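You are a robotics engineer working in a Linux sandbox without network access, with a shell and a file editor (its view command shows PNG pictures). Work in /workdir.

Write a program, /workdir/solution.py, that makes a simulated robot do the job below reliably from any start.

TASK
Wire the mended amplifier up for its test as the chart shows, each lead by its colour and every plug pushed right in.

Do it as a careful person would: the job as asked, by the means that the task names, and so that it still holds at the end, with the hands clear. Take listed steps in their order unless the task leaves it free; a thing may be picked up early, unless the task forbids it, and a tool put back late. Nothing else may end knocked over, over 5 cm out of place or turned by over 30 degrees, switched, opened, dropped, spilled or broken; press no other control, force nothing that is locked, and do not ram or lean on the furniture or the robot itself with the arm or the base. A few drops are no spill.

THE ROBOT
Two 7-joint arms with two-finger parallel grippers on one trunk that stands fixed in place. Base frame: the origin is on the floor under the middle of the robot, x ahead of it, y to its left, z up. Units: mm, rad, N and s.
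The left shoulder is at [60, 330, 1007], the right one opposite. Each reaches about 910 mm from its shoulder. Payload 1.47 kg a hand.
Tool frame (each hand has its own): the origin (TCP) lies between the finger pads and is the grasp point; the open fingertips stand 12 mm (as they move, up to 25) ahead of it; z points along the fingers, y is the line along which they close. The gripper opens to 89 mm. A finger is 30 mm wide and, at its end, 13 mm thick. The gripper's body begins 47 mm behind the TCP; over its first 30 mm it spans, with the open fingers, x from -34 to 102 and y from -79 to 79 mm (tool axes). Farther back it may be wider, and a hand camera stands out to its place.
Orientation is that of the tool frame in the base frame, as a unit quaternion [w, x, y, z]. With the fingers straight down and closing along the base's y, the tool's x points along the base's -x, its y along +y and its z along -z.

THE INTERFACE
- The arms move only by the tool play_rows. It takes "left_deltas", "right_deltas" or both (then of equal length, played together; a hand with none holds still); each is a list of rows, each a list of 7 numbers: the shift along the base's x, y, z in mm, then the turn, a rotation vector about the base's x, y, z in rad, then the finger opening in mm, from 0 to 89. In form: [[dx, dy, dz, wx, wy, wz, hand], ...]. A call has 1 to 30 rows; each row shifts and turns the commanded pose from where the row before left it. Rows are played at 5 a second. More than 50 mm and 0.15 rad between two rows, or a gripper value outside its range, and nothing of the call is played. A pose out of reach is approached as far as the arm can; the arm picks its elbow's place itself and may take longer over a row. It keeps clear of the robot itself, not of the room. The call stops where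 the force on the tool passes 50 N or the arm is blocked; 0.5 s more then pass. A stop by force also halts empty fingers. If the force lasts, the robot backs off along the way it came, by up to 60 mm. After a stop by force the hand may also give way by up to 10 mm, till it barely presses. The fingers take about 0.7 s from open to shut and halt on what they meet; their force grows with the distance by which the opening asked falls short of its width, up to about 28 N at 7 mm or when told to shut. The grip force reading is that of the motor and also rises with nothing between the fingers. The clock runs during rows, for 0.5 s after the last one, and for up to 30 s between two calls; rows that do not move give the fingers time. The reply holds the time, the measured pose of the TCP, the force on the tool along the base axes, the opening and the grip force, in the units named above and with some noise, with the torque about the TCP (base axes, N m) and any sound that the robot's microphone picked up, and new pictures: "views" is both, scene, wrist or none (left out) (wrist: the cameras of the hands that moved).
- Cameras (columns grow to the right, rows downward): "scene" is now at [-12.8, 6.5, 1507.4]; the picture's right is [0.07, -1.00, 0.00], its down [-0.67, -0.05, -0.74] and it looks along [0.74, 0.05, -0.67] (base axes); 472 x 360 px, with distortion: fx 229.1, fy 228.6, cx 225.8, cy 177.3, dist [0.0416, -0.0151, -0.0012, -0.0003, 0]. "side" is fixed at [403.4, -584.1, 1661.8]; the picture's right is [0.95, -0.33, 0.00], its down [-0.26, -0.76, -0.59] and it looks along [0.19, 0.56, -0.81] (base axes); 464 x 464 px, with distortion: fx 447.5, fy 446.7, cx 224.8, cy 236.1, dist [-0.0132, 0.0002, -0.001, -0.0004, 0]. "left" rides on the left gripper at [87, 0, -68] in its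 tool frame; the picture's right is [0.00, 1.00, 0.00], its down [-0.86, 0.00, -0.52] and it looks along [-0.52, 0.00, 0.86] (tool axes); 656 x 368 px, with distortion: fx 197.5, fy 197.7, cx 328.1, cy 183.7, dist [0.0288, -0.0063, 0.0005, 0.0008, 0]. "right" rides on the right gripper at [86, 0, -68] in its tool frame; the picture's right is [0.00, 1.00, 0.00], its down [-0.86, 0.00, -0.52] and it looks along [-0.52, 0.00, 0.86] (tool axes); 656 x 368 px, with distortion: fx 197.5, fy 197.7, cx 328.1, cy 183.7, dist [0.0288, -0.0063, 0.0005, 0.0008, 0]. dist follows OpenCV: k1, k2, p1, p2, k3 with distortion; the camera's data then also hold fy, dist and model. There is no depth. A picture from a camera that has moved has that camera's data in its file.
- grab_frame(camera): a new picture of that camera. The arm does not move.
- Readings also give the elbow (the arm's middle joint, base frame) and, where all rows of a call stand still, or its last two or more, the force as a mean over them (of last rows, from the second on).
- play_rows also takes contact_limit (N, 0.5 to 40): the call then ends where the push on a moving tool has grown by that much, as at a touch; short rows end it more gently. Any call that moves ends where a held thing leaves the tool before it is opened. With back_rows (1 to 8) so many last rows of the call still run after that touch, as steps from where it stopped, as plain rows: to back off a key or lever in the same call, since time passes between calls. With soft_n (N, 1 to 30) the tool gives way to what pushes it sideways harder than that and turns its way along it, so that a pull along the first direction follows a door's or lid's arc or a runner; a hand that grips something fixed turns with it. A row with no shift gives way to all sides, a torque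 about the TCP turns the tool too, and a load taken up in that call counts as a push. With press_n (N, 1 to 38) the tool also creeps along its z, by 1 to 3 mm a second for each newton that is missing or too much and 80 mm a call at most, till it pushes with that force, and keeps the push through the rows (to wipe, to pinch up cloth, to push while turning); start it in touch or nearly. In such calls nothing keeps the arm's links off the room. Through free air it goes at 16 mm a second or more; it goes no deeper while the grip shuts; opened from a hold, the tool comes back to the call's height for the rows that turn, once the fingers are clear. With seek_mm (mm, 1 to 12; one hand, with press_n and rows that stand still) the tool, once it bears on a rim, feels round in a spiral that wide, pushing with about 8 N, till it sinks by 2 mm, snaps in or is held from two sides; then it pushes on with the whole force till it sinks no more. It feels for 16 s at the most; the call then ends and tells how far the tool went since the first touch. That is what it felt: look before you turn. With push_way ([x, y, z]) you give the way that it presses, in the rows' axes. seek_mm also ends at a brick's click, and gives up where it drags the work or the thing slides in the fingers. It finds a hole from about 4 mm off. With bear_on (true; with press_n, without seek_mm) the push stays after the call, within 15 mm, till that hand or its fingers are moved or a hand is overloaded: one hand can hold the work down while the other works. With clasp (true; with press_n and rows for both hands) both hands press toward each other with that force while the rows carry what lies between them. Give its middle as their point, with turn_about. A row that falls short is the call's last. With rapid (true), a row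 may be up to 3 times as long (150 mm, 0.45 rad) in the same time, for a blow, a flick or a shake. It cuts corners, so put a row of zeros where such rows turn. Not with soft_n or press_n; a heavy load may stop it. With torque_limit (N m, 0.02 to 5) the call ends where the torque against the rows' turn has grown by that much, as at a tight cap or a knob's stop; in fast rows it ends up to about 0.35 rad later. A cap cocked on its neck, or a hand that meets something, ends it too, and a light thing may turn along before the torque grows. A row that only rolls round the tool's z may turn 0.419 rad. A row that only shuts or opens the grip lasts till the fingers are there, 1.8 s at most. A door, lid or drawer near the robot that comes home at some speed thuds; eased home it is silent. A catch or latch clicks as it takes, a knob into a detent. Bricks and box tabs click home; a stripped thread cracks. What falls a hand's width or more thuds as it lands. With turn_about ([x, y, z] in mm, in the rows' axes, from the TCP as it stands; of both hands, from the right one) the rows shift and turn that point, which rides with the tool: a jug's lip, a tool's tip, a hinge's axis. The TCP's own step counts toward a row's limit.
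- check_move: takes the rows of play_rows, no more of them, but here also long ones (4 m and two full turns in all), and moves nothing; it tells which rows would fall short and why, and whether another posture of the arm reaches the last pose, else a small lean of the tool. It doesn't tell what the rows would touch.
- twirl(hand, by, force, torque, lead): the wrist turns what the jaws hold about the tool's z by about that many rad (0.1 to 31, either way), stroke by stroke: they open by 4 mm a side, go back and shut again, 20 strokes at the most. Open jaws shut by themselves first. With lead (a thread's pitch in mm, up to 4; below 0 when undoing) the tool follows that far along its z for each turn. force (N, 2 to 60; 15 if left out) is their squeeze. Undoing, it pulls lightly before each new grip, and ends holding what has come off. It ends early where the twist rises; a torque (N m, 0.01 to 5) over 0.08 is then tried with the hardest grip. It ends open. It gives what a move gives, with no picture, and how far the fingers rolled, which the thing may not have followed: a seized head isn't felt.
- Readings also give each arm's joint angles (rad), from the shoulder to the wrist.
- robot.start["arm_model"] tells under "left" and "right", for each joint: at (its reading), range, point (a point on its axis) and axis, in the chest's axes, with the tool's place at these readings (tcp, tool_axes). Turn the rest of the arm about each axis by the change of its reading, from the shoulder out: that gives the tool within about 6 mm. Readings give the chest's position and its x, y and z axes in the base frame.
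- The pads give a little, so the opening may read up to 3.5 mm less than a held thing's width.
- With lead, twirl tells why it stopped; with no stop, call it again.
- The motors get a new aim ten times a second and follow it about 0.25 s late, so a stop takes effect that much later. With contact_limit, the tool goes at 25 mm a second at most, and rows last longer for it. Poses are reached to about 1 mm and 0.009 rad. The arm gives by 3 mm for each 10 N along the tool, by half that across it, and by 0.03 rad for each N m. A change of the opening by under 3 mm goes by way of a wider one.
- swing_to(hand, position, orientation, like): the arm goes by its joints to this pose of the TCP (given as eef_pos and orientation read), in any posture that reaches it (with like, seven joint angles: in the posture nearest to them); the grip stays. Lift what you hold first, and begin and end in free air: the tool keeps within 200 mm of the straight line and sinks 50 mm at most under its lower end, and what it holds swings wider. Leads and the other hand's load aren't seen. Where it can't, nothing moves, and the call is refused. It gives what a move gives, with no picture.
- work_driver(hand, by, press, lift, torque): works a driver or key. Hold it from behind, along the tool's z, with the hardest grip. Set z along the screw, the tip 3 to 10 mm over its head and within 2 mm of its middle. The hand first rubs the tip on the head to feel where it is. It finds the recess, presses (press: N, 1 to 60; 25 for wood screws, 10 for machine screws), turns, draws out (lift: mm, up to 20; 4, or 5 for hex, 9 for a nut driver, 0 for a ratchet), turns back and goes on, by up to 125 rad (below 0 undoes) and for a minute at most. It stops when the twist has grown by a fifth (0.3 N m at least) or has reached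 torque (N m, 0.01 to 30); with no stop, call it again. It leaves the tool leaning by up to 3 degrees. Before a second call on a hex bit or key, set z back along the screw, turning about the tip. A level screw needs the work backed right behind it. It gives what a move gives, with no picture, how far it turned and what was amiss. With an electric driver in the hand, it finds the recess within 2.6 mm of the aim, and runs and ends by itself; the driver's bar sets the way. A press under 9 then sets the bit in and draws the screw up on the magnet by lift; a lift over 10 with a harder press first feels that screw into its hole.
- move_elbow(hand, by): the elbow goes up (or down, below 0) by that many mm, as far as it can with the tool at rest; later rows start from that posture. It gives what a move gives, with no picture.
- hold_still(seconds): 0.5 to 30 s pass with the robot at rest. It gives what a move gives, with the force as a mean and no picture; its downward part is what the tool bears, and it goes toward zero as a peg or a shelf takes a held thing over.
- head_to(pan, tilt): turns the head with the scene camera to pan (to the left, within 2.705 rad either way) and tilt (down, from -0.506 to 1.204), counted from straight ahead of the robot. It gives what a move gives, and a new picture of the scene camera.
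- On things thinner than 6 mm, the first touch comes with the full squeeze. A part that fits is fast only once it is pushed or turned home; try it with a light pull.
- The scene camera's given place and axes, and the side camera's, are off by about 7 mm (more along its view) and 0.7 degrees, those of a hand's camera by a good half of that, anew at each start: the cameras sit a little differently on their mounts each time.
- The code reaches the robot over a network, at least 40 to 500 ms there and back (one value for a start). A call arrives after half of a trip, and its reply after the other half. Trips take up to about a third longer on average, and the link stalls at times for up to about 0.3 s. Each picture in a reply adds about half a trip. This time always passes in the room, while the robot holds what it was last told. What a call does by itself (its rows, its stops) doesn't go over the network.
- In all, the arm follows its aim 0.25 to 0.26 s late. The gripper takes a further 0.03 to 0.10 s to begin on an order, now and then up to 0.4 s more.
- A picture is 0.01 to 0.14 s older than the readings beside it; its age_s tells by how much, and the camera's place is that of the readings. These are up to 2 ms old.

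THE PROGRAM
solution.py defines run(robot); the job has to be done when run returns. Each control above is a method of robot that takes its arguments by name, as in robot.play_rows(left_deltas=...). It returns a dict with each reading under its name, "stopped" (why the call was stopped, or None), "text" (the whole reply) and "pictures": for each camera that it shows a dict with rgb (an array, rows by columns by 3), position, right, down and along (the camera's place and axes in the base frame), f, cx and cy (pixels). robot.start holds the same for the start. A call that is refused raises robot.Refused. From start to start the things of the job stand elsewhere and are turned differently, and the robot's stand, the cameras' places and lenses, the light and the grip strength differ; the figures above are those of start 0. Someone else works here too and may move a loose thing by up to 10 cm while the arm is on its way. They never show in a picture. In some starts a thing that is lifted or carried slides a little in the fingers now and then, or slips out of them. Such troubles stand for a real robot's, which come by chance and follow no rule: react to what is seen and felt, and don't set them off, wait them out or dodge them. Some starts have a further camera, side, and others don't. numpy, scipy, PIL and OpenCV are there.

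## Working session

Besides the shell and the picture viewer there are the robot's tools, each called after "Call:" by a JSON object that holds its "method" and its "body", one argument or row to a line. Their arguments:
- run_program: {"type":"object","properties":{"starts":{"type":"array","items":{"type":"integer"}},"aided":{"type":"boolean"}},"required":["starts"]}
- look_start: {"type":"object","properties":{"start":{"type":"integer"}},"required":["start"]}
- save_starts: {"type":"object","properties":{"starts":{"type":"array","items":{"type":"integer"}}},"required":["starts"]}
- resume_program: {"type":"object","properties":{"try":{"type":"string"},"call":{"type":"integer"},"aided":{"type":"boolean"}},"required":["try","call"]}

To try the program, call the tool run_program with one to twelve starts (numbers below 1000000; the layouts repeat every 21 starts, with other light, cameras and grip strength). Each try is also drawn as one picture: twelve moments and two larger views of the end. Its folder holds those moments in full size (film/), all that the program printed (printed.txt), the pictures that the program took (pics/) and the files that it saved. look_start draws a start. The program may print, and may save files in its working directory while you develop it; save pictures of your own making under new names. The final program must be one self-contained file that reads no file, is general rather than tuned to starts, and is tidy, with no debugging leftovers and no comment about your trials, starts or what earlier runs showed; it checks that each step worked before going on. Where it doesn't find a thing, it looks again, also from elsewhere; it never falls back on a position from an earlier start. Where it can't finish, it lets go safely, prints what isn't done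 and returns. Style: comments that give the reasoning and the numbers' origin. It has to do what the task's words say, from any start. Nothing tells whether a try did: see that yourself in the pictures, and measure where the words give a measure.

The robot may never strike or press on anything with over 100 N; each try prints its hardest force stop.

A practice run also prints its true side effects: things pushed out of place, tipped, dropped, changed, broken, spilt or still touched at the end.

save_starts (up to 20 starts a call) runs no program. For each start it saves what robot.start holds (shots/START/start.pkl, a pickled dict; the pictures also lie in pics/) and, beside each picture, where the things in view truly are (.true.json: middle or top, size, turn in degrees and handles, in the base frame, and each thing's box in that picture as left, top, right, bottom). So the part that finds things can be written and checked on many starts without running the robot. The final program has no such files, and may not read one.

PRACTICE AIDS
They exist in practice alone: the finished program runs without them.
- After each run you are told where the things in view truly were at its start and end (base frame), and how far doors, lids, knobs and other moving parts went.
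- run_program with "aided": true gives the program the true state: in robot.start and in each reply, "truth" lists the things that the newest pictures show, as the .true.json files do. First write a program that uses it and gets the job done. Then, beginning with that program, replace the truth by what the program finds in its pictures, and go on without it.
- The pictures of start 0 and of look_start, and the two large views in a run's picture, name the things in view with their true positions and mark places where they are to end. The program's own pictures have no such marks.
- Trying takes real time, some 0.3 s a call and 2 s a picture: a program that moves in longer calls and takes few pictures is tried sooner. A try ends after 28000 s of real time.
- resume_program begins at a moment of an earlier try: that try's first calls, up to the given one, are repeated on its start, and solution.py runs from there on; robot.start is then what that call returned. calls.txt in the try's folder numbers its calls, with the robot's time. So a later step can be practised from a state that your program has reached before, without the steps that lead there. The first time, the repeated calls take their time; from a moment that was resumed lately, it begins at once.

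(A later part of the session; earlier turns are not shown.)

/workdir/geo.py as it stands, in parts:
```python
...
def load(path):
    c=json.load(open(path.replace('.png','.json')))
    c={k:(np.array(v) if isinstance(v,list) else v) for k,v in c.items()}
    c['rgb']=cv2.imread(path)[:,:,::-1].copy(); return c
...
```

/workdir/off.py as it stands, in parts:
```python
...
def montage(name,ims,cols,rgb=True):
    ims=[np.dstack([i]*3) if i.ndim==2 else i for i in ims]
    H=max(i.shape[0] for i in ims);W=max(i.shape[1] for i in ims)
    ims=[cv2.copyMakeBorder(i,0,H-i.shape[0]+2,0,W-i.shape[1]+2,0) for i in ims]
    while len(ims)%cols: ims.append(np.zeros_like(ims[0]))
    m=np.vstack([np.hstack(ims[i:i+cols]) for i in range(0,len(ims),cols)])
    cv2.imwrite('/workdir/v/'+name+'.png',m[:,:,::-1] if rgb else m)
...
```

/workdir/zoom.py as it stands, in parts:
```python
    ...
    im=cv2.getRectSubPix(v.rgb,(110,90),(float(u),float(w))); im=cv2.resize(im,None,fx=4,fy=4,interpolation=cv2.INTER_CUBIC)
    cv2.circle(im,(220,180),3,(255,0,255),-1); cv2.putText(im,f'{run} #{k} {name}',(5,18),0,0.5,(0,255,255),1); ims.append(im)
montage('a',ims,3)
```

```bash
cd /workdir && cat src/f_wire.py | sed -n 420,540p; cat src/d_arm.py src/e_job.py src/dbg.py e7.py e10.py
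```

```text
    # ---- the job

    def choose(self, plugs, colour, free):
        """The best way to take one of the plugs, and whether it leads straight to the socket.
        If none does, a plug is taken any way round and only moved to a better place."""
        options = []
        for plug, arm in itertools.product(plugs, self.arms.values()):
            onward = self.socket_cost(arm, free[0])
            if len(free) == 2:
                onward += self.trail_spot(arm, colour, *free)[0] / 5
            options.append((self.pick_cost(arm, plug, plug.yaw, GRIP_ANGLE) + onward, arm, plug, 0, None))
            options += [(self.pick_cost(arm, plug, plug.yaw + flip, lean) + 400 + abs(lean), arm, plug, flip, lean)
                        for flip in (0, 180) for lean in (0, -12, 12, -24, 24)]
        return min(options, key=lambda option: option[0], default=(np.inf,) * 5)

    def rearrange(self, colour, plugged, rival):
        """Move a lead whose plugs are hard to take: they may lie too close to another lead or to
        a case, or out of sight. Returns False if taking a plug, at the cost `rival`, is still best."""
        cost, *grip = min(self.cable_grips(colour), key=lambda option: option[0], default=(np.inf,))
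        cost += 400 + 100 * len(self.failures)
        print("   rearrange", rival, cost, grip[1:])
        if plugged and min(cost, rival) > 1300:
            print("   unplug", plugged)
            self.failures.clear()
            self.unplug(plugged)
        elif cost < rival:
            self.tug(*grip)
        elif rival == np.inf:
            raise Lost("no part of it can be taken")
        else:
            return False
        return True

    def advance(self, colour, free):
        """One step with a lead: plug one end in, or at least put it where that can be done."""
        cost, arm, plug, flip, lean = self.choose(self.find(colour), colour, free)
        plugged = next((name for name in self.chart[colour] if name in self.filled), None)
        if cost > 500 and self.rearrange(colour, plugged, cost):
            return
        print(f"   {arm.hand} takes {plug} cost {cost:.0f} flip {flip} lean {lean}")
        self.failures.append(plug.middle)
        plug = self.measure(self.use(arm.hand), plug, plug.yaw + flip)
        self.hold = self.take(arm, plug, plug.yaw + flip, max(GRIP_ANGLE - plug.dip, 0) if lean is None else lean)
        self.litter[colour] = np.empty((0, 3))
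        if lean is not None:
            return self.put_down(arm, colour)
        if plugged:
            self.throw_back(arm, plugged, free[0])
            self.insert(arm, free[0], self.bench.socket(plugged))
        else:
            self.trail(arm, colour, *free)
            self.insert(arm, free[0], self.last_seen[colour])
        self.filled[free[0]] = colour
        self.failures.clear()
        self.look_at(self.bench.socket(free[0]) - (30, 0, 0), arm.hand); print("   AFTER", free[0])  # DEBUG

    def withdraw(self, colour):
        """Lay down what a hand may still hold, and park it."""
        for hand in list(self.busy):
            arm = self.arms[hand]
            if arm.grip == 0 and arm.read("grip_width") > 2:
                self.put_down(arm, colour)
            self.park(arm)

    def wire(self, colour):
        """Plug both ends of a lead in: a rear socket first, else the one nearer the middle."""
        sockets = sorted(self.chart[colour], key=lambda name: (-LAYOUT[name][0], abs(LAYOUT[name][1])))
        self.failures.clear()
        for _ in range(14):
            free = [name for name in sockets if name not in self.filled]
            if not free:
                return
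            try:
                self.advance(colour, free)
            except Trouble as trouble:
                print(f"TROUBLE {colour} lead: {trouble}")
                if isinstance(trouble, Lost):
                    return
            finally:
                self.withdraw(colour)

    def order(self):
        """Leads with a rear socket come first, as plugs in front would bar the hand's way to it;
        among equals, those that lie in the strip, which the others need."""
        def rank(colour):
            return (-max(LAYOUT[name][0] for name in self.chart[colour]),
                    abs(self.bench.local(self.last_seen[colour])[1]))
        return sorted(COLOURS, key=rank)

    def check(self):
        """Look whether all plugs are still in. A socket that shows bare is tried by hand; if a
        plug was heard to pop out and none shows bare, they all are, until it snaps back."""
        views = [self.look_at(self.bench.place((-50, left, 0))).view for left in (150, -120)]
        bare = [name for name in self.filled
                if any(find_socket(view, name, self.bench.socket(name), 2, rings_only=True) is not None for view in views)]
        popped = any(arm.popped for arm in self.arms.values())
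        print("check: bare", bare, "popped", popped)
        for arm in self.arms.values():
            arm.popped = False
        for name in bare or popped * sorted(self.filled, key=lambda name: LAYOUT[name][0]):
            colour = self.filled[name]
            try:
                arm = self.take_plugged(name)
            except Trouble as trouble:
                print(f"TROUBLE {name}: {trouble}")
                del self.filled[name]
                self.withdraw(colour)
                continue
            arm.snapped = False
            self.push(arm, name)
            self.back_away(arm)
            self.withdraw(colour)
            if arm.snapped and not bare:
                break


# ---------------------------------------------------------------- the arms

class Arm:
    """One arm. Its aim is kept as a place, a yaw and a lean (see tool_axes)."""

    def __init__(self, robot, hand):
        self.robot, self.hand, self.reply = robot, hand, robot.start
        self.shoulder = vec(60, 330 * SIDE[hand], 1007)
        self.grip = 89.0
        self.snapped = self.popped = False  # Heard: a plug going home, a plug coming out.
        self.aim_here()

    def read(self, what):
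        return self.reply[f"{self.hand}_{what}"]

    @property
    def pose(self):
        w, x, y, z = self.read("orientation")
        return np.array(self.read("eef_pos"), float), Rotation.from_quat([x, y, z, w]).as_matrix()

    def aim_here(self):
        """Take the measured pose for the aim, as the robot does after a stop."""
        self.position, self.axes = self.pose
        self.yaw = self.wound(self.position, bearing(self.axes[:, 1]) - 90)
        self.lean = float(np.degrees(np.arctan2(self.axes[:, 2] @ heading(self.yaw), -self.axes[2, 2])))

    def easy_yaw(self, position):
        """The yaw at which the last joint is in the middle of its range: the camera then
        looks back at the shoulder. The hand can turn nearly half a turn from it either way."""
        return bearing(position - self.shoulder) + 180

    def wound(self, position, yaw):
        return self.easy_yaw(position) + wrap(yaw - self.easy_yaw(position))

    def spare(self, position, yaw, lean):
        """How far (mm) a pose lies within reach. Upper arm and forearm span 645 mm; the wrist
        is 247 mm behind the TCP and 76 mm to one side of the tool's axis. The last joint's
        turn counts too, with 5 mm to the degree."""
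        fingers = tool_axes(yaw, lean)[:, 2]
        span = position - 247 * fingers - self.shoulder
        along = span @ fingers
        stretch = np.hypot(along, np.sqrt(max(span @ span - along ** 2, 0)) - 76)
        return min(645 - stretch, 5 * (160 - abs(wrap(yaw - self.easy_yaw(position)))))

    def rows_to(self, stops, step):
        """Rows through stops of (place, yaw, lean); None keeps the value."""
        rows, position, axes, yaw, lean = [], self.position, self.axes, self.yaw, self.lean
        for place, new_yaw, new_lean in stops:
            place = position if place is None else np.asarray(place, float)
            new_yaw = yaw if new_yaw is None else self.wound(place, new_yaw)
            new_lean = lean if new_lean is None else new_lean
            askew = turn_of(tool_axes(yaw, lean).T @ axes)
            angle = np.radians(np.hypot(new_yaw - yaw, new_lean - lean)) + norm(askew)
            count = int(max(1, np.ceil(norm(place - position) / step), np.ceil(angle / 0.14)))
            for t in np.arange(1, count + 1) / count:
                new_axes = tool_axes(yaw + t * (new_yaw - yaw), lean + t * (new_lean - lean)) @ turn((1 - t) * askew)
                rows.append([*(place - position) / count, *turn_of(new_axes @ axes.T), self.grip])
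                axes = new_axes
            position, yaw, lean = place, new_yaw, new_lean
        return rows, (position, axes, yaw, lean)

    def listen(self, reply):
        heard = "".join(line for line in reply["text"].splitlines() if line.startswith("heard"))
        self.snapped |= "snap" in heard
        self.popped |= "pop" in heard
        return reply

    def play(self, rows, **options):
        rows = [[float(value) for value in row] for row in rows]
        self.reply = self.listen(self.robot.play_rows(**{self.hand + "_deltas": rows}, **options))
        return not self.reply["stopped"]

    def still(self, count):
        return [[0, 0, 0, 0, 0, 0, self.grip]] * count

    def go(self, *stops, step=40.0, rest=0, **options):
        """Move through the stops and rest for some rows; False if the arm was stopped or fell short."""
        rows, aim = self.rows_to(stops, step)
        rows += self.still(rest)
        for first in range(0, len(rows), 30):
            if not self.play(rows[first:first + 30], **options):
                self.aim_here()
                return False
        position, axes = self.pose
        if "out of reach" in self.reply["text"] and (
                norm(position - aim[0]) > 4 or norm(turn_of(axes @ aim[1].T)) > 0.03):
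            self.aim_here()
            return False
        self.position, self.axes, self.yaw, self.lean = aim
        return True

    def shift(self, by, **options):
        return self.go((self.position + by, None, None), **options)

    def swing(self, place):
        """Go there by the joints, fingers down. This also undoes the twists that an arm
        gathers along rows: it ends with the elbow up and the wrist straight."""
        x, y, z, w = Rotation.from_matrix(tool_axes(self.easy_yaw(place), 0)).as_quat()
        try:
            self.reply = self.listen(self.robot.swing_to(
                hand=self.hand, position=place.tolist(), orientation=[w, x, y, z],
                like=[0.6, 0.1, -0.5, 1.9, 0.1, 1.1, 0.0]))
        except self.robot.Refused:
            return False
        self.aim_here()
        return not self.reply["stopped"]

    def raise_wrist(self):
        """The wrist stands off the tool's axis away from the forearm. Where it hangs below
        that axis, a lower elbow swings it round to the side."""
        for _ in range(4):
            last = self.read("joint angles")[6]
            if (self.axes @ (np.cos(last), np.sin(last), 0))[2] < 0.2:
                break
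            self.reply = self.listen(self.robot.move_elbow(hand=self.hand, by=-60))
            self.aim_here()

    def set_grip(self, opening):
        self.grip = opening
        self.play(self.still(2))
        return self.read("grip_width")

    def picture(self):
        picture = self.listen(self.robot.grab_frame(camera=self.hand))["pictures"][self.hand]
        return View(picture, self.hand, self.pose, self.read("grip_width"))


# ---------------------------------------------------------------- looking round

CAMERA = vec(87, 0, -68)  # In the hand's frame.
TRAVEL = 180.0  # Above the bench: clear of the cases (56 mm), their plugs and most loops of cable.


class Lookout:
    """Moves the two arms about, one at a time, and keeps what their cameras saw."""

    def __init__(self, robot):
        self.bench, self.arms = Bench(), {hand: Arm(robot, hand) for hand in HANDS}
        self.busy, self.last_seen, self.chart = set(HANDS), {}, None
        self.litter = {colour: np.empty((0, 3)) for colour in COLOURS}

    def park(self, arm):
        """Raise the empty hand and take it to its own side, clear of the bench and the other arm."""
        place = vec(350, 460 * SIDE[arm.hand], 1060)
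        if arm.position[2] < 1000:
            arm.go((vec(*arm.position[:2], 1000), None, None))
        if not arm.swing(place):
            print("      swing refused")
            arm.go((place, arm.easy_yaw(place), 0))
            arm.swing(place)
        self.busy.discard(arm.hand)

    def use(self, hand):
        for other in self.busy - {hand}:
            self.park(self.arms[other])
        self.busy.add(hand)
        return self.arms[hand]

    def travel(self, arm, place, yaw, lean):
        """Take the empty hand to a pose: up, across and down."""
        z = max(self.bench.top + TRAVEL, place[2])
        stops = [(vec(*arm.position[:2], z), None, None)] * bool(arm.position[2] < self.bench.top + TRAVEL - 5)
        stops += [(vec(*place[:2], z), yaw, lean)] + [(place, None, None)] * bool(z > place[2])
        if not arm.go(*stops, rest=2):
            raise Trouble("the arm did not get to its place")

    def note(self, look):
        """Keep the points of a 2 mm grid on the bench that each colour covers."""
        grid = level_grid(self.bench.place((10, 10, 2)), 176, 584, 2.0, self.bench.yaw)

        def in_sight(points):
            near = np.linalg.norm(points - look.view.position, axis=-1) < 400
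            return near & (look.view.sample(points, look.open) > 0.99)

        sight = in_sight(grid)
        for colour, old in self.litter.items():
            covered = sight & (look.view.sample(grid, look.strength(colour))[..., 0] > 0.35)
            kept = old[~in_sight(old[None])[0]] if len(old) else old
            self.litter[colour] = np.concatenate([kept, grid[covered]])
        return look

    def look_at(self, place, hand=None):
        """Look down on a place from 275 mm, which shows some 300 mm to either side."""
        arm = self.use(hand or ("left" if place[1] > 0 else "right"))
        yaw, arm.grip = self.bench.yaw + 180, 89.0
        self.travel(arm, vec(*place[:2], self.bench.top + 275) - tool_axes(yaw, -20) @ CAMERA, yaw, -20)
        return self.note(Look(arm.picture(), self.bench))

    def find_bench(self, arm):
        """Look for the instruments, first from straight ahead, then from other places."""
        side = SIDE[arm.hand]
        for x, y, z in ((580, 100, 940), (560, 0, 1020), (500, 200, 1060), (640, 100, 1060), (480, -50, 1100)):
            arm.go((vec(x, y * side, z), 0, 0), rest=2)
            view = arm.picture()
            if (self.bench.origin is not None or self.bench.recognise(view)) and self.bench.sight(view, 14) >= 4:
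                return view
            if not self.bench.sightings:
                self.bench.origin = None
        raise Trouble("the instruments were not found")

    def survey(self):
        """Measure the sockets and both cameras, read the chart and see where the leads lie."""
        bench, overhead, frontal = self.bench, [], []
        for hand in HANDS:
            arm, side = self.use(hand), SIDE[hand]
            overhead.append(self.find_bench(arm))
            bench.adjust()
            for local, lean, views in (((-20, 390 * side, 190), -20, overhead), ((-70, 110 * side, 140), -25, overhead),
                                       ((-110, 60 * side, 140), -75, frontal)):
                arm.go((bench.place(local), bench.yaw + 180, lean), rest=2)
                views.append(arm.picture())
                bench.sight(views[-1], 14)
                error = bench.adjust()
        print("bench", bench.origin, round(bench.yaw, 2), "error", round(error, 2))
        self.read_chart(frontal)
        looks = [self.note(Look(view, bench)) for view in overhead]
        for colour in COLOURS:
            plugs = distinct(plug for look in looks for plug in look.plugs(colour, 0.8))
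            print("  ", colour, plugs[:3])
            self.last_seen[colour] = plugs[0].middle if plugs else bench.place((-90, 0, 0))

    def read_chart(self, views):
        """Read the chart from the pictures at hand; if in doubt, from closer with either hand."""
        closer = [("right", -40), ("left", 40), ("right", 40), ("left", -40)]
        while True:
            stands = [(view, find_board(view, self.bench)) for view in views]
            votes = [chart_votes(view, self.bench, stand) for view, stand in stands if stand is not None]
            self.chart = chart_from(np.mean(votes, 0)) if votes else None
            print("chart", [stand for _, stand in stands], self.chart == KNOWN)
            if self.chart:
                return
            if not closer:
                raise Trouble("the chart could not be read")
            hand, left = closer.pop(0)
            arm = self.use(hand)
            self.travel(arm, self.bench.place((20, left, TRAVEL)), self.bench.yaw + 180, -80)
            views = [arm.picture()]

    def clutter(self, colours, middle, yaw, half_x, half_y):
        """The area (mm^2) that these leads cover within a rectangle on the bench."""
        area = 0.0
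        for colour in colours:
            local = (self.litter[colour] - middle) @ about_z(yaw)
            area += 4.0 * np.sum((np.abs(local[:, 0]) < half_x) & (np.abs(local[:, 1]) < half_y))
        return area

import pickle, time, os, builtins
np.set_printoptions(precision=1,suppress=True,linewidth=200)
KNOWN={'red': ['supply +12 V', 'amplifier V+'], 'yellow': ['generator OUT', 'amplifier IN'], 'green': ['generator COM', 'amplifier COM'], 'blue': ['amplifier SPK+', 'meter A'], 'purple': ['amplifier SPK-', 'speaker -'], 'white': ['meter COM', 'speaker +'], 'black': ['supply 0 V', 'amplifier GND']}
Plug.__repr__=lambda p:f"({p.middle[0]:.0f},{p.middle[1]:.0f},{p.middle[2]:.1f} y{wrap(p.yaw):.0f} d{p.dip:.0f} s{p.score:.2f})"
SPY=[]
class Spy:
    def __init__(s,robot,verbose=True,log='calls.log'):
        s.f=open(log,'w'); SPY.append(s)
        s.r=robot; s.start=robot.start; s.Refused=robot.Refused; s.log=[('start',{},robot.start)]; s.n=0; s.verbose=verbose; s.t0=time.time()
    def __getattr__(s,name):
        f=getattr(s.r,name)
        def g(**k):
            t=time.time(); o=f(**k); s.n+=1
            s.log.append((name,k,o))
            if s.verbose:
                extra=[l[:150].replace('the force on the tool changed by as much as was asked; the commanded pose now lies on the row','contact') for l in o['text'].split('\n') if not l.startswith(('left_','right_','time_s','chest','head pan','left joints','right joints','taken'))]
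                opts={a:b for a,b in k.items() if not a.endswith('_deltas')}
                hs=[h for h in HANDS if h+'_deltas' in k or k.get('hand')==h]
                line=f"#{s.n} {name[:5]} {' '.join(f'{a[:4]}={b}' for a,b in opts.items()) if name!='swing_to' else ''}"
                if 'time_s' in o and name not in ('check_move','grab_frame'):
                    line+=f" t={o['time_s']}"
                    for h in hs: line+=f" {h[0]} n={len(k.get(h+'_deltas',[]))} p={np.array(o[h+'_eef_pos'])} F={np.array(o[h+'_force'])} w={o[h+'_grip_width']} q={np.array(o[h+'_joint angles'])}"
                print(' '.join(line.split()), *( ['>>',extra] if extra else []),file=s.f,flush=True)
                heard=[l for l in extra if 'heard' in l and l!='heard: snap']
                if heard: print('      ',heard)
            return o
        return g
    def save(s):
        pickle.dump(s.log,open('log.pkl','wb')); print('real time',round(time.time()-s.t0))

_out=open('notes.txt','w')
def print(*a,**k):
    if 'file' in k: return builtins.print(*a,**k)
    builtins.print(f'#{SPY[0].n if SPY else 0}',*a,file=_out,flush=True)
def run(robot):
    robot=Spy(robot); job=Job(robot)
    try:
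        job.survey()
        b=dict(job.bench.__dict__); b['sightings']=[]; pickle.dump(b,open('bench.pkl','wb'))
        for _ in range(3):
            for c in job.order():
                job.wire(c)
            job.check()
            if len(job.filled)==14: break
        job.look_at(job.bench.place((10,0,0)))
        print('MISSING',[n for n in SOCKETS if n not in job.filled])
    except Exception:
        import traceback; print('CRASH',traceback.format_exc())
    finally:
        robot.save()
VAR={}
def run(robot):
    key=round(robot.start['left_eef_pos'][0])
    V={413:(dict(far=200,way=60,turn=0,low=160),'red black blue'),436:(dict(far=200,way=60,turn=0,low=160),'black red blue'),
       445:(dict(far=200,way=60,turn=45,low=140),'red black blue'),374:(dict(far=200,way=60,turn=45,low=140),'black red blue')}[key]
    VAR.update(V[0])
    robot=Spy(robot); job=Job(robot); print(V)
    try:
        job.survey()
        b=dict(job.bench.__dict__); b['sightings']=[]; pickle.dump(b,open('bench.pkl','wb'))
        for c in V[1].split(): job.wire(c)
        arm=job.use('left'); job.travel(arm,job.bench.place((-130,60,150)),180,-70); arm.picture()
    except Exception:
        import traceback; print('CRASH',traceback.format_exc())
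    finally:
        robot.save()
```

```bash
cd /workdir && cat src/a_base.py src/b_bench.py
```

```text
"""Wire the amplifier up for its test as the chart shows."""
import functools
import itertools

import cv2
import numpy as np
from scipy.optimize import least_squares, linear_sum_assignment
from scipy.spatial.transform import Rotation

HANDS = ("left", "right")
SIDE = {"left": 1.0, "right": -1.0}
UP = np.array([0.0, 0.0, 1.0])


class Trouble(Exception):
    """A step did not work out; the caller may try it again in another way."""


class Lost(Trouble):
    """A lead is out of sight or reach; trying again at once is of no use."""


# ---------------------------------------------------------------- geometry

def vec(*values):
    return np.array(values, float)


def norm(v):
    return float(np.linalg.norm(v))


def turn(rotvec):
    return Rotation.from_rotvec(rotvec).as_matrix()


def turn_of(matrix):
    return Rotation.from_matrix(matrix).as_rotvec()


def about_z(degrees):
    return turn(UP * np.radians(degrees))


def heading(degrees):
    return about_z(degrees)[:, 0]


def bearing(v):
    return float(np.degrees(np.arctan2(v[1], v[0])))


def wrap(degrees):
    return (degrees + 180.0) % 360.0 - 180.0


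def tool_axes(yaw, lean):
    """The hand's axes. With no lean the fingers point down and the camera looks along
    the heading `yaw`; a lean tips the fingers that way too, which lowers the camera."""
    return about_z(yaw) @ turn([0.0, -np.radians(lean), 0.0]) @ np.diag([-1.0, 1.0, -1.0])


def box_corners(low, high):
    return np.array(list(itertools.product(*zip(low, high))), float)


def peak(scores):
    """Row and column of the highest score, refined by a parabola; None at the border."""
    i, j = np.unravel_index(np.argmax(scores), scores.shape)
    if not (0 < i < scores.shape[0] - 1 and 0 < j < scores.shape[1] - 1):
        return None

    def vertex(a, b, c):
        return 0.5 * (a - c) / min(a - 2 * b + c, -1e-9)

    return i + vertex(*scores[i - 1:i + 2, j]), j + vertex(*scores[i, j - 1:j + 2])


# ---------------------------------------------------------------- cameras

class View:
    """One picture of a hand camera, with the error of its mount taken out."""

    def __init__(self, picture, hand, pose, opening):
        self.hand, self.pose, self.opening = hand, pose, opening
        self.rgb = np.asarray(picture["rgb"], np.uint8)
        self.told_position = np.array(picture["position"], float)
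        self.told_axes = np.array([picture[k] for k in ("right", "down", "along")], float).T
        self.focal = vec(picture["f"], picture.get("fy", picture["f"]))
        self.middle = vec(picture["cx"], picture["cy"])
        self.lens = np.array(picture.get("dist", np.zeros(5)), float)
        self.mount(np.zeros(6))

    def mount(self, error):
        """Apply a mount error: shift (mm) and turn (mrad) in the camera's own axes."""
        self.position = self.told_position + self.told_axes @ error[:3]
        self.axes = self.told_axes @ turn(error[3:] * 1e-3)
        return self

    def pixels(self, points):
        """Where points show. What lies behind or far beside the camera lands off the picture."""
        p = (np.asarray(points, float) - self.position) @ self.axes
        depth = np.maximum(p[..., 2], np.hypot(p[..., 0], p[..., 1]) / 2.4 + 1e-6)
        x, y = p[..., 0] / depth, p[..., 1] / depth
        k1, k2, p1, p2, k3 = self.lens
        rr = x * x + y * y
        gain = 1 + rr * (k1 + rr * (k2 + rr * k3))
        u = x * gain + 2 * p1 * x * y + p2 * (rr + 2 * x * x)
        v = y * gain + 2 * p2 * x * y + p1 * (rr + 2 * y * y)
        return np.stack([u, v], -1) * self.focal + self.middle

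    def rays(self, pixels):
        matrix = np.diag([*self.focal, 1.0])
        matrix[:2, 2] = self.middle
        flat = cv2.undistortPointsIter(np.asarray(pixels, float).reshape(-1, 1, 2), matrix, self.lens,
                                       None, None, (cv2.TERM_CRITERIA_COUNT, 20, 0)).reshape(-1, 2)
        return np.c_[flat, np.ones(len(flat))] @ self.axes.T

    def at_height(self, pixels, z):
        rays = self.rays(pixels)
        return self.position + rays * ((z - self.position[2]) / rays[:, 2])[:, None]

    def mm_per_pixel(self, point):
        return float((point - self.position) @ self.axes[:, 2] / self.focal[0])

    def outline(self, points, mask=None):
        """Paint the convex outline of points into a mask of the picture's size."""
        mask = np.zeros(self.rgb.shape[:2], np.uint8) if mask is None else mask
        cv2.fillConvexPoly(mask, cv2.convexHull(np.round(self.pixels(points)).astype(np.int32)), 1)
        return mask

    def own_hand(self):
        """Mask of what the hand hides from its own camera."""
        position, axes = self.pose
        mask = np.zeros(self.rgb.shape[:2], np.uint8)
        for low, high in gripper_boxes(self.opening)[:-1]:
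            self.outline(position + box_corners(low, high) @ axes.T, mask)
        return cv2.dilate(mask, np.ones((5, 5), np.uint8))

    def sample(self, points, image=None):
        """The picture (or a map made from it) at the places where a grid of points shows."""
        uv = self.pixels(points).astype(np.float32)
        return cv2.remap(self.rgb if image is None else image, uv[..., 0], uv[..., 1], cv2.INTER_LINEAR)


def level_grid(middle, half_x, half_y, step, yaw=0.0):
    """Points of a level rectangle; rows run along the heading `yaw`, columns across it."""
    along, across = np.meshgrid(np.arange(-round(half_x / step), round(half_x / step) + 1) * step,
                                np.arange(-round(half_y / step), round(half_y / step) + 1) * step,
                                indexing="ij")
    return middle + along[..., None] * heading(yaw) + across[..., None] * heading(yaw + 90)


def gripper_boxes(opening):
    """The hand as boxes in its own frame: fingers, their links, the body and last the camera.
    The fingers ride on 55 mm links, so their tips go from 12 mm (open) to 25 mm ahead."""
    gap = opening / 2
    tip = -30 + np.sqrt(55.0 ** 2 - (gap - 9) ** 2)
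    boxes = []
    for s in (-1, 1):
        boxes.append(((-15, s * gap, tip - 42), (15, s * (gap + 13), tip)))
        boxes.append(((-17, s * min(gap + 2, 12), -50), (17, s * (gap + 36), tip - 38)))
    return boxes + [((-24, -72, -100), (24, 72, -47)), ((-34, -52, -150), (34, 52, -62)),
                    ((66, -19, -100), (102, 19, -60))]


# ---------------------------------------------------------------- the instruments

# Measured in close pictures, in mm from the bench top under the middle of the amplifier's
# front row: back, left, up. Each instrument: its left side, its right side, its height.
CASES = {"generator": (263, 177, 48), "supply": (164, 76, 56), "amplifier": (64, -64, 42),
         "meter": (-75, -145, 38), "speaker": (-155, -255, 54)}
CASE_FRONT, CASE_BACK = -25, 105
SHADES = {"generator": 0.5, "supply": 0.9, "amplifier": 0.18, "meter": 0.7, "speaker": 0.5}  # In green light.
# Each socket: its instrument, how far back and left it is, and whether its ring is red.
SOCKETS = {
    "generator OUT": ("generator", 0, 235, True), "generator COM": ("generator", 0, 205, False),
    "supply +12 V": ("supply", 0, 135, True), "supply 0 V": ("supply", 0, 105, False),
    "amplifier V+": ("amplifier", 45, 45, True), "amplifier GND": ("amplifier", 45, 15, False),
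    "amplifier SPK+": ("amplifier", 45, -45, True), "amplifier IN": ("amplifier", 0, 45, True),
    "amplifier COM": ("amplifier", 0, 15, False), "amplifier SPK-": ("amplifier", 0, -45, False),
    "meter A": ("meter", 0, -95, True), "meter COM": ("meter", 0, -125, False),
    "speaker -": ("speaker", 0, -190, False), "speaker +": ("speaker", 0, -220, True)}
LAYOUT = {name: vec(back, left, CASES[case][2]) for name, (case, back, left, _) in SOCKETS.items()}


def find_socket(view, name, guess, reach, rings_only=False):
    """The pixel of a socket that lies within `reach` mm of `guess`, or None.

    In green light every socket looks alike: a dark disc with pale rings 2.3 to 3.3 mm and
    7 to 8 mm from its middle. The rings give the truest middle; the disc against its case
    serves where a soft lens has blurred them away."""
    u, v = view.pixels(guess)
    ray = guess - view.position
    height, width = view.rgb.shape[:2]
    if not (10 < u < width - 10 and 10 < v < height - 10) or -ray[2] < 0.45 * norm(ray):
        return None
    step, half = 0.25, 10.0
    radius = np.linalg.norm(level_grid(np.zeros(3), half, half, step), axis=-1)
    zones = np.digitize(radius, [2.3, 3.3, 7.0, 8.1])
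    patch = view.sample(level_grid(guess, reach + half, reach + half, step), view.rgb[..., 1].astype(np.float32))
    for shades, blur, rim, least in (([0, 1, 0, 1, 0], 0.7, 7.9, 0.7),
                                     ([0.05, 0.5, 0.12, 0.6, SHADES[SOCKETS[name][0]]], 1.3, 8.8, 0.85)):
        drawing = cv2.GaussianBlur(np.float32(shades)[zones], (0, 0), blur * norm(ray) / view.focal[0] / step)
        scores = cv2.matchTemplate(patch, drawing, cv2.TM_CCOEFF_NORMED, mask=np.float32(radius < rim))
        scores = np.nan_to_num(scores, posinf=0.0, neginf=0.0)
        at = peak(scores)
        if at is not None and scores.max() > least:
            return view.pixels(guess + vec(at[0] * step - reach, at[1] * step - reach, 0))
        if rings_only:
            break
    return None


class Bench:
    """Where the instruments stand, and how each hand camera really sits on its mount."""

    def __init__(self):
        self.origin, self.yaw = None, 0.0
        self.mounts = {hand: np.zeros(6) for hand in HANDS}
        self.offsets = {name: np.zeros(3) for name in SOCKETS}
        self.sightings = []

    @property
    def top(self):
        return self.origin[2]

    def place(self, local):
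        return self.origin + np.asarray(local, float) @ about_z(self.yaw).T

    def local(self, points):
        return (np.asarray(points, float) - self.origin) @ about_z(self.yaw)

    def socket(self, name):
        return self.place(LAYOUT[name]) + self.offsets[name]

    def recognise(self, view):
        """Find the row by its seven red sockets. Any two red spots, taken for two of them,
        fix its place, turn and height; the guess that explains the most spots wins."""
        rgb = view.rgb.astype(np.float32) + 8
        red = (rgb[..., 0] > 1.9 * np.maximum(rgb[..., 1], rgb[..., 2])).astype(np.uint8)
        _, _, stats, spots = cv2.connectedComponentsWithStats(red)
        spots = spots[(stats[:, 4] >= 10) & (stats[:, 2:4].max(1) < 30)]
        if len(spots) < 5:
            return False
        rays = view.rays(spots)
        slopes = rays[:, :2] / -np.minimum(rays[:, 2:], -1e-3)
        reds = np.array([LAYOUT[name] for name in SOCKETS if SOCKETS[name][3]])
        best = (0.0, None, None)
        for a, b in itertools.combinations(reds, 2):
            for i, j in itertools.permutations(range(len(spots)), 2):
                drop = 300.0
                for _ in range(3):
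                    span = slopes[i] * (drop - a[2]) - slopes[j] * (drop - b[2])
                    drop = a[2] + (drop - a[2]) * norm((a - b)[:2]) / max(norm(span), 1e-6)
                yaw = wrap(bearing(span) - bearing(a - b))
                if abs(yaw) > 45 or not 120 < drop < 600:
                    continue
                origin = view.position + vec(*slopes[i] * (drop - a[2]), a[2] - drop) - about_z(yaw) @ a
                shown = view.pixels(origin + reds @ about_z(yaw).T)
                misses = np.linalg.norm(shown[:, None] - spots, axis=-1).min(1)
                score = np.exp(-(misses / 4) ** 2).sum()
                if score > best[0]:
                    best = (score, origin, yaw)
        if best[0] < 4.2:
            return False
        _, self.origin, self.yaw = best
        return True

    def sight(self, view, reach, names=SOCKETS):
        """Note the sockets that a picture shows; their number is returned."""
        view.mount(self.mounts[view.hand])
        found = {name: find_socket(view, name, self.socket(name), reach) for name in names}
        found = {name: pixel for name, pixel in found.items() if pixel is not None}
        if found:
            self.sightings.append((view, found))
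        return len(found)

    def adjust(self):
        """Fit the row's place and both mounts to all sightings. Seen with the hand turned
        different ways, a mount's error shifts the sockets differently and so gives itself
        away. Weights: a sighting is good to 0.15 px; a mount is off by some 4 mm and 7 mrad."""
        names = list(SOCKETS)
        spread = np.r_[np.tile([4, 4, 4, 7, 7, 7], 2), np.full(3 * len(names), 1.0)]

        def adopt(x):
            self.origin, self.yaw = x[:3].copy(), x[3]
            self.mounts = dict(zip(HANDS, x[4:16].reshape(2, 6).copy()))
            self.offsets = dict(zip(names, x[16:].reshape(-1, 3).copy()))

        def misses(x):
            adopt(x)
            axes = about_z(self.yaw)
            places = {name: self.origin + axes @ LAYOUT[name] + self.offsets[name] for name in names}
            errors = [(view.mount(self.mounts[view.hand]).pixels([places[name] for name in found])
                       - list(found.values())).ravel() / 0.15 for view, found in self.sightings]
            return np.concatenate(errors + [x[4:] / spread])

        first = np.r_[self.origin, self.yaw, *self.mounts.values(), *self.offsets.values()]
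        fit = least_squares(misses, first, loss="soft_l1", f_scale=2.0, xtol=1e-5, ftol=1e-5)
        return 0.15 * float(np.median(np.abs(misses(fit.x)[:-len(spread)])))
```

```bash
cd /workdir && cat src/c_leads.py src/c_chart.py; cat after.py pics.py n.sh res.py ed.py
```

```text
# ---------------------------------------------------------------- the leads

MAT = ((-165, -575), (190, 593))  # Corners of the mat as far back as the chart, in bench axes.
# Hue of each lead against the mat, in degrees. White and black go by brightness instead.
HUES = {"red": 5, "yellow": 55, "green": 132, "blue": -144, "purple": -72}
COLOURS = (*HUES, "white", "black")
# A plug, measured in close pictures: its radius along its axis, counted forward from the
# shoulder where the pin comes out. From behind: cable, cone and body.
PLUG_RADIUS, PIN_LENGTH = 5.5, 15.0
PLUG_PROFILE = ((-54, -39, -38, -27.5, -27, 0), (1.8, 1.8, 2.2, 4.2, PLUG_RADIUS, PLUG_RADIUS))
ALONG, ASIDE = np.meshgrid(np.arange(-50, 12.1), np.arange(-9, 9.1), indexing="ij")


@functools.lru_cache(maxsize=None)
def plug_outline(slant, blur):
    """A plug as it shows on a sheet through its axis, to a camera `slant` degrees off that axis.
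    Each ring of the plug shows as an ellipse; together they make its outline."""
    rings = np.arange(-54, 0.1, 0.5)
    gaps = np.hypot((ALONG[..., None] - rings) * np.tan(np.radians(min(slant, 76))), ASIDE[..., None])
    return np.clip(0.5 - (gaps - np.interp(rings, *PLUG_PROFILE)).min(-1) / blur, 0, 1)


def tint_strength(ratio, colour):
    """How strongly each pixel has this colour, from its log ratio to a grey ground.
    A lead of that colour gives 0.4 to 1.4."""
    r, g, b = np.moveaxis(ratio, -1, 0)
    tint = (2 * r - g - b) / np.sqrt(6) + 1j * (g - b) / np.sqrt(2)
    if colour in HUES:
        tint = tint * np.exp(-1j * np.radians(HUES[colour]))
        strength = tint.real - 3 * np.maximum(np.abs(tint.imag) - 0.15 * tint.real - 0.02, 0)
    else:
        level = (r + g + b) / 3
        strength = np.minimum(level if colour == "white" else -level - 0.3, 0.6)
        strength -= 5 * np.maximum(np.abs(tint) - 0.2, 0)
    return np.maximum(strength, 0).astype(np.float32)


class Look:
    """A picture of the bench, sorted into the leads' colours."""

    def __init__(self, view, bench):
        self.view, self.bench = view.mount(bench.mounts[view.hand]), bench
        self.hidden = view.own_hand()
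        for left, right, height in CASES.values():
            view.outline(bench.place(box_corners((CASE_FRONT, right, 0), (CASE_BACK, left, height))), self.hidden)
        self.ratio = self.against_mat()
        self.open, self.strengths = (1 - self.hidden).astype(np.float32), {}

    def against_mat(self):
        """The log ratio of each pixel to the bare mat around it, which is free of the light's
        colour and of soft shadows. The mat's colour is found by leaving out what differs."""
        (front, right), (back, left) = MAT
        corners = np.array([(front, right, 0), (back, right, 0), (back, left, 0), (front, left, 0)])
        rim = np.linspace(corners, np.roll(corners, -1, 0), 40, axis=1).reshape(-1, 3)
        sight = np.zeros_like(self.hidden)
        cv2.fillPoly(sight, [np.round(self.view.pixels(self.bench.place(rim))).astype(np.int32)], 1)
        sight = sight > self.hidden
        log = np.log(self.view.rgb.astype(np.float32) + 10)
        if sight.sum() < 100:
            return np.zeros_like(log)
        tint = log - log.mean(-1, keepdims=True)
        grey = sight & (np.linalg.norm(tint - np.median(tint[sight], 0), axis=-1) < 0.1)
        bare, usual = grey, np.median(log[sight], 0)
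        for spread, tolerance in ((16, 0.4), (10, 0.2), (7, 0.2)):
            weight = bare.astype(np.float32)
            mat = cv2.GaussianBlur(log * weight[..., None], (0, 0), spread) + 1e-3 * usual
            mat /= cv2.GaussianBlur(weight, (0, 0), spread)[..., None] + 1e-3
            bare = grey & (np.linalg.norm(log - mat, axis=-1) < tolerance)
        return log - mat

    def strength(self, colour):
        """Two maps of the picture: how strong the colour is, and what is not hidden."""
        if colour not in self.strengths:
            # Closing fills the gleam that runs down a plug's back.
            closed = cv2.morphologyEx(tint_strength(self.ratio, colour), cv2.MORPH_CLOSE,
                                      cv2.getStructuringElement(cv2.MORPH_ELLIPSE, (5, 5)))
            self.strengths[colour] = np.dstack([closed * self.open, self.open])
        return self.strengths[colour]

    def misfit(self, plug):
        """Seen less expected outline of a plug, and how much of the plug is in sight."""
        ray = plug.middle - self.view.position
        across = np.cross(plug.axis, ray)
        slant = np.degrees(np.arctan2(norm(across), abs(plug.axis @ ray)))
        expected = plug_outline(4 * round(slant / 4), 1 + round(2 * self.view.mm_per_pixel(plug.middle)) / 2)
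        sheet = plug.shoulder + ALONG[..., None] * plug.axis + ASIDE[..., None] * across / norm(across)
        seen, sight = np.moveaxis(self.view.sample(sheet, self.strength(plug.colour)), -1, 0)
        in_sight = (sight * expected).sum() / expected.sum()
        sight = sight * ((ALONG < 0) | (np.abs(ASIDE) > 3))  # The bare pin may look any colour.
        level = max((seen * expected ** 4).sum() / max((sight * expected ** 4).sum(), 1), 0.35)
        misses = (np.clip(seen / level * 2 - 0.5, 0, 1) - expected) * sight / np.sqrt((expected ** 2).sum())
        return misses.ravel(), in_sight

    def score(self, plug):
        """1 for a perfect match. Plugs give over 0.85; cables and the bench's edge under 0.75."""
        misses, in_sight = self.misfit(plug)
        return in_sight - misses @ misses / max(in_sight, 0.1)

    def plugs(self, colour, least):
        """The plugs of a colour that lie on the bench, the surest first."""
        (front, right), (back, left) = MAT
        grid = level_grid(self.bench.place(((front + back) / 2, (left + right) / 2, PLUG_RADIUS)),
                          (back - front) / 2 + 15, (left - right) / 2 + 15, 1.0, self.bench.yaw)
        flat = np.minimum(self.view.sample(grid, self.strength(colour))[..., 0], 1.0)
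        # A plug's body fills a small square, unlike a cable, and leaves a large one mostly bare.
        body = cv2.morphologyEx(flat, cv2.MORPH_OPEN, np.ones((6, 6), np.uint8))
        body = cv2.GaussianBlur(body, (0, 0), 3) - 2 * cv2.blur(body, (61, 61))
        body[np.linalg.norm(grid - self.view.position, axis=-1) > 420] = 0
        found = []
        for _ in range(8):
            i, j = np.unravel_index(np.argmax(body), body.shape)
            if body[i, j] < 0.15:
                break
            cv2.circle(body, (int(j), int(i)), 16, 0, -1)
            # Body and cone look much alike from either end, so both ways round are fitted.
            line = max(range(0, 360, 20), key=lambda yaw: self.score(Plug(colour, grid[i, j], yaw)))
            for yaw in (line, line + 180):
                guesses = [Plug(colour, grid[i, j] + ahead * heading(yaw), yaw + turned)
                           for ahead in range(-6, 13, 3) for turned in (-10, 0, 10)]
                found.append(max(guesses, key=self.score).fitted([self]))
        return distinct(plug for plug in found if plug.score > least)


class Plug:
    """A loose plug. Its pin points along the heading `yaw` and `dip` degrees down."""

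    def __init__(self, colour, middle, yaw, dip=0.0, score=0.0):
        self.colour, self.middle, self.yaw, self.dip, self.score = colour, middle, yaw, dip, score
        self.axis = heading(yaw) * np.cos(np.radians(dip)) - UP * np.sin(np.radians(dip))
        self.shoulder = middle + 15 * self.axis

    def lowest(self):
        """The height of its lowest point: the pin's tip or either end of the body."""
        return min(self.shoulder[2] + along * self.axis[2] - radius * np.cos(np.radians(self.dip))
                   for along, radius in ((PIN_LENGTH, 2.0), (0.0, PLUG_RADIUS), (-27.0, PLUG_RADIUS)))

    def fitted(self, looks):
        """The plug near this one that fits the pictures best. Height and dip need two."""
        # The unknowns are counted from 100, which makes the trial steps 0.5 mm and 2 degrees.
        def moved(x):
            dx, dy, turned, dz, dipped = np.r_[x - 100, 0, 0][:5]
            return Plug(self.colour, self.middle + vec(dx, dy, dz), self.yaw + 4 * turned, self.dip + 4 * dipped)

        plug = moved(least_squares(lambda x: np.concatenate([look.misfit(moved(x))[0] for look in looks]),
                                   np.full(3 if len(looks) == 1 else 5, 100.0),
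                                   diff_step=0.005, max_nfev=12 * len(looks), xtol=1e-3 / len(looks) ** 2).x)
        plug.score = float(np.mean([look.score(plug) for look in looks]))
        return plug


def distinct(plugs):
    kept = []
    for plug in sorted(plugs, key=lambda p: -p.score):
        if all(norm(plug.middle - other.middle) > 18 for other in kept):
            kept.append(plug)
    return kept


# ---------------------------------------------------------------- the chart

# The board, measured in close pictures: half its width and how far it leans back. It draws
# the instruments from above, 0.771 times as wide, with the front sockets 114 mm up its face
# and the rear ones 171 mm.
BOARD_HALF, BOARD_LEAN = 210.7, np.radians(29.5)
DRAWN = {name: vec(0.771 * left - 2.6, 171.2 if back else 114.1) for name, (_, back, left, _) in SOCKETS.items()}


def on_board(bench, stands, spots):
    """Spots (left, up) of a board whose foot stands at (back, left, yaw) in bench axes."""
    back, left, yaw = np.moveaxis(np.asarray(stands)[..., None, :], -1, 0)
    depth, cos, sin = spots[..., 1] * np.sin(BOARD_LEAN), np.cos(np.radians(yaw)), np.sin(np.radians(yaw))
    return bench.place(np.stack(np.broadcast_arrays(
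        back + cos * depth - sin * spots[..., 0], left + sin * depth + cos * spots[..., 0],
        5 + spots[..., 1] * np.cos(BOARD_LEAN)), -1))


def find_board(view, bench):
    """Where the board stands, or None. Its foot and sides are brighter inside than outside."""
    light = np.log(view.mount(bench.mounts[view.hand]).rgb[..., 1] + np.float32(10))
    steps = np.linspace(0, 1, 9)[:, None]
    rim = np.concatenate([(BOARD_HALF, 20) + steps * (0, 150), (-BOARD_HALF, 20) + steps * (0, 150),
                          (-180, 0) + steps * (360, 0)])
    inward = np.repeat([(-1, 0), (1, 0), (0, 1)], len(steps), axis=0)
    stand = vec(210, 0, 0)
    for reach, step, margin in (((80, 250, 24), (8, 8, 4), 9), ((12, 12, 4), (1, 1, 0.5), 2.5)):
        stands = stand + np.array(list(itertools.product(*[np.arange(-r, r + 0.1, s) for r, s in zip(reach, step)])))
        inner, outer = (view.sample(on_board(bench, stands, rim + side * margin * inward), light) for side in (1, -1))
        edges = np.where(outer > 0, np.minimum(inner - outer, 0.8), 0).reshape(len(stands), 3, -1).mean(-1)
        best = np.argmax(edges.sum(-1))
        stand = stands[best]
    return stand if edges[best].min() > 0.15 else None


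def chart_votes(view, bench, stand):
    """For each socket and colour, how surely such a line leaves that socket on the chart.
    Lines leave upward or sideways, or go down behind the socket's name."""
    stubs = ((0, 1, 8, 20), (1, 0, 8, 15), (-1, 0, 8, 15), (0, -1, 27, 39))
    face = np.stack(np.meshgrid(np.arange(-200.0, 200, 8), np.arange(80.0, 200, 8)), -1)
    log = np.log(view.rgb + np.float32(10))
    ratio = log - np.median(view.sample(on_board(bench, stand, face), log), (0, 1))
    votes = np.zeros((len(SOCKETS), len(COLOURS)))
    for j, colour in enumerate(COLOURS):
        strength = tint_strength(ratio, colour)
        for (i, name), (x, y, near, far) in itertools.product(enumerate(SOCKETS), stubs):
            stub = DRAWN[name] + np.linspace(near, far, 7)[:, None, None] * (x, y)
            line = view.sample(on_board(bench, stand, stub + np.arange(-3.0, 4)[:, None] * (y, x)), strength)
            votes[i, j] = max(votes[i, j], np.percentile(line.max(1), 25))
    # A white line hardly shows on white paper, so white goes to the sockets with no other line.
    votes[:, COLOURS.index("white")] = 0.15
    return votes


def chart_from(votes):
    """The two sockets of each colour, or None unless every socket clearly has its own."""
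    rows, columns = linear_sum_assignment(np.repeat(votes, 2, axis=1), maximize=True)
    if (votes.argmax(1)[rows] != columns // 2).any():
        return None
    names = np.array(list(SOCKETS))
    return {colour: names[columns // 2 == j].tolist() for j, colour in enumerate(COLOURS)}
from off import *
import re
# after.py "socket" runs : crop of the AFTER picture
name=sys.argv[1]; ims=[]
for run in sys.argv[2:]:
    run=run.split('/')[-1]
    m=[l for l in open(f'runs/{run}/notes.txt') if 'AFTER '+name in l]
    if not m: continue
    n=int(re.match(r'#(\d+)',m[-1])[1]); L=pickle.load(open(f'runs/{run}/log.pkl','rb'))
    im=np.array(list(L[n][2]['pictures'].values())[-1]['rgb'],np.uint8)[:200,190:520].copy(); cv2.putText(im,f'{run} #{n}',(5,192),0,0.5,(255,255,0),1); ims.append(im)
montage('a',ims,4)
from off import *
# pics.py run call...  : pictures by Spy call number
run=sys.argv[1]; L=pickle.load(open(f'runs/{run}/log.pkl','rb')); ims=[]
for a in sys.argv[2:]:
    if a.startswith('@'): run=a[1:]; L=pickle.load(open(f'runs/{run}/log.pkl','rb')); continue
    n=int(a)
    while not L[n][2].get('pictures'): n+=1
    im=np.array(list(L[n][2]['pictures'].values())[-1]['rgb'],np.uint8).copy(); cv2.putText(im,f'{run} #{n}',(5,18),0,0.6,(255,255,0),1); ims.append(im)
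montage('a',ims,2)
# condensed notes: only the unusual lines
for r in "$@"; do for d in runs/${r}*; do echo "== $d"; grep -E "TROUBLE|CRASH|MISSING|real time|seek.*False|snap False|unplug|put down|carry:|heard|refused|Error|sweep st|plough st|rearrange|short of|snap True proud ([1-9]|-[2-9])|check: bare (\[.+\]|.*True)|flip [0-9]+ lean -?[0-9]" $d/notes.txt | uniq -f1 | awk '{k=$0; sub(/^#[0-9]+/,"",k); if (++c[k]<=2) print}' | sed 's/ \+/ /g' | cut -c1-${W:-130}; done; done
# res.py run "filled colours/sockets" "code": builds a driver that goes on from a recorded moment
import sys,pickle,base64,subprocess
run,filled,code=sys.argv[1:4]
b=base64.b64encode(open(f'runs/{run}/bench.pkl','rb').read()).decode()
open('e8.py','w').write(f'''def run(robot):
    import base64
    robot=Spy(robot); job=Job(robot); bench=job.bench
    bench.__dict__.update(pickle.loads(base64.b64decode("{b}"))); pickle.dump(bench.__dict__,open('bench.pkl','wb'))
    job.chart=KNOWN

    job.last_seen={{c:bench.place((-90,0,0)) for c in COLOURS}}
    for f in "{filled}".split(','):
        for c in KNOWN:
            for n in KNOWN[c]:
                if f in (c,n): job.filled[n]=c
    job.busy={{h for h in HANDS if job.arms[h].position[2]<1050}}
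    try:
        {code}
    except Exception:
        import traceback; print('CRASH',traceback.format_exc())
    finally:
        robot.save()
''')
subprocess.run(['bash','b.sh','e8.py'])
s=None; p=None
def load(f):
    global s,p; p='src/'+f; s=open(p).read()
def save(): open(p,'w').write(s)
def rep(a,b,cnt=1):
    global s
    assert s.count(a)>=1,a
    s=s.replace(a,b,cnt)
def between(a,b,new):
    global s
    i=s.index(a); j=s.index(b,i) if b else len(s); s=s[:i]+new+s[j:]
```

```bash
cd /workdir && cat off.py | head -40; python3 after.py "supply 0 V" runs/019_start0 runs/019_start2 runs/019_start7 && cp v/a.png v/b.png; for r in 0 2 7; do tail -3 runs/019_start$r/notes.txt; done
```

```text
import pickle,sys,os,glob,json
import numpy as np,cv2
np.set_printoptions(precision=2,suppress=True,linewidth=200)
def source(*fs):
    g={}
    exec(''.join(open('/workdir/src/'+f+'.py').read() for f in fs),g); return g
def views(run,g):
    out=[]
    for d in pickle.load(open(f'/workdir/runs/{run}/views.pkl','rb')):
        v=g['View'].__new__(g['View']); v.__dict__.update(d); out.append(v)
    return out
def survey(run,g):
    vs=views(run,g); b=g['Bench'](); b.recognise(vs[0].mount(np.zeros(6)))
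    for v in vs: b.sight(v,14); b.adjust()
    for v in vs: v.mount(b.mounts[v.hand])
    return b,vs
def montage(name,ims,cols,rgb=True):
    ims=[np.dstack([i]*3) if i.ndim==2 else i for i in ims]
    H=max(i.shape[0] for i in ims);W=max(i.shape[1] for i in ims)
    ims=[cv2.copyMakeBorder(i,0,H-i.shape[0]+2,0,W-i.shape[1]+2,0) for i in ims]
    while len(ims)%cols: ims.append(np.zeros_like(ims[0]))
    m=np.vstack([np.hstack(ims[i:i+cols]) for i in range(0,len(ims),cols)])
    cv2.imwrite('/workdir/v/'+name+'.png',m[:,:,::-1] if rgb else m)
def six(g):
    S=pickle.load(open('/workdir/survey6.pkl','rb')); out={}
    for s,(bd,vd) in S.items():
        b=g['Bench'](); b.__dict__.update(bd); vs=[]
        for d in vd:
            v=g['View'].__new__(g['View']); v.__dict__.update(d); vs.append(v)
        tr=pickle.load(open(f'/workdir/runs/006_start{s}/log.pkl','rb'))[0][2]['truth']
        out[s]=(b,vs,tr)
    return out
def replay(run,g,nsurvey=8):
    """bench and {call number: (view, truth, kind)} from a Spy log"""
    from scipy.spatial.transform import Rotation as Ro
    L=pickle.load(open(f'/workdir/runs/{run}/log.pkl','rb')); prev=L[0][2]; out={}; b=g['Bench']()
    for n,(name,k,o) in enumerate(L):
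        if 'left_eef_pos' in o: prev=o
        if name=='grab_frame' and k['camera'] in ('left','right'):
            h=k['camera']; w,x,y,z=prev[h+'_orientation']
#211    push: snap True proud -0.0 F 2.2 w 11.4 [-2.4 -0.2 11.7] 0.0* [-4.2 -0.1 14.4] -0.0*
#216    AFTER meter A
#220 real time 591
#224    push: snap True proud 0.1 F 1.6 w 11.3 [-3.4 -0.8 12.6] 0.1* [-3.5 -0.5 14.3] 0.1*
#229    AFTER meter A
#233 real time 662
#290    push: snap True proud 0.6 F -8.8 w 11.3 [-7.3 -1.9  4.9] 1.4* [-4.5 -0.5 10.3] 0.3* [-7.4 -1.3 17. ] 0.2*
#295    AFTER meter A
#299 real time 845
```

```bash
cd /workdir && python3 - <<'E'
from off import *
import re
ims=[]
for run in ('019_start0','019_start2','019_start7'):
    L=pickle.load(open(f'runs/{run}/log.pkl','rb'))
    m=[l for l in open(f'runs/{run}/notes.txt') if 'AFTER' in l]
    n=int(re.match(r'#(\d+)',m[-1])[1])
    pics=[i for i in range(len(L)) if L[i][2].get('pictures')]
    for k in (n,pics[-1]):
        im=np.array(list(L[k][2]['pictures'].values())[-1]['rgb'],np.uint8).copy(); cv2.putText(im,f'{run} #{k}',(5,18),0,0.6,(255,255,0),1); ims.append(im)
montage('a',ims,2)
E
```

```text
(no output)
```

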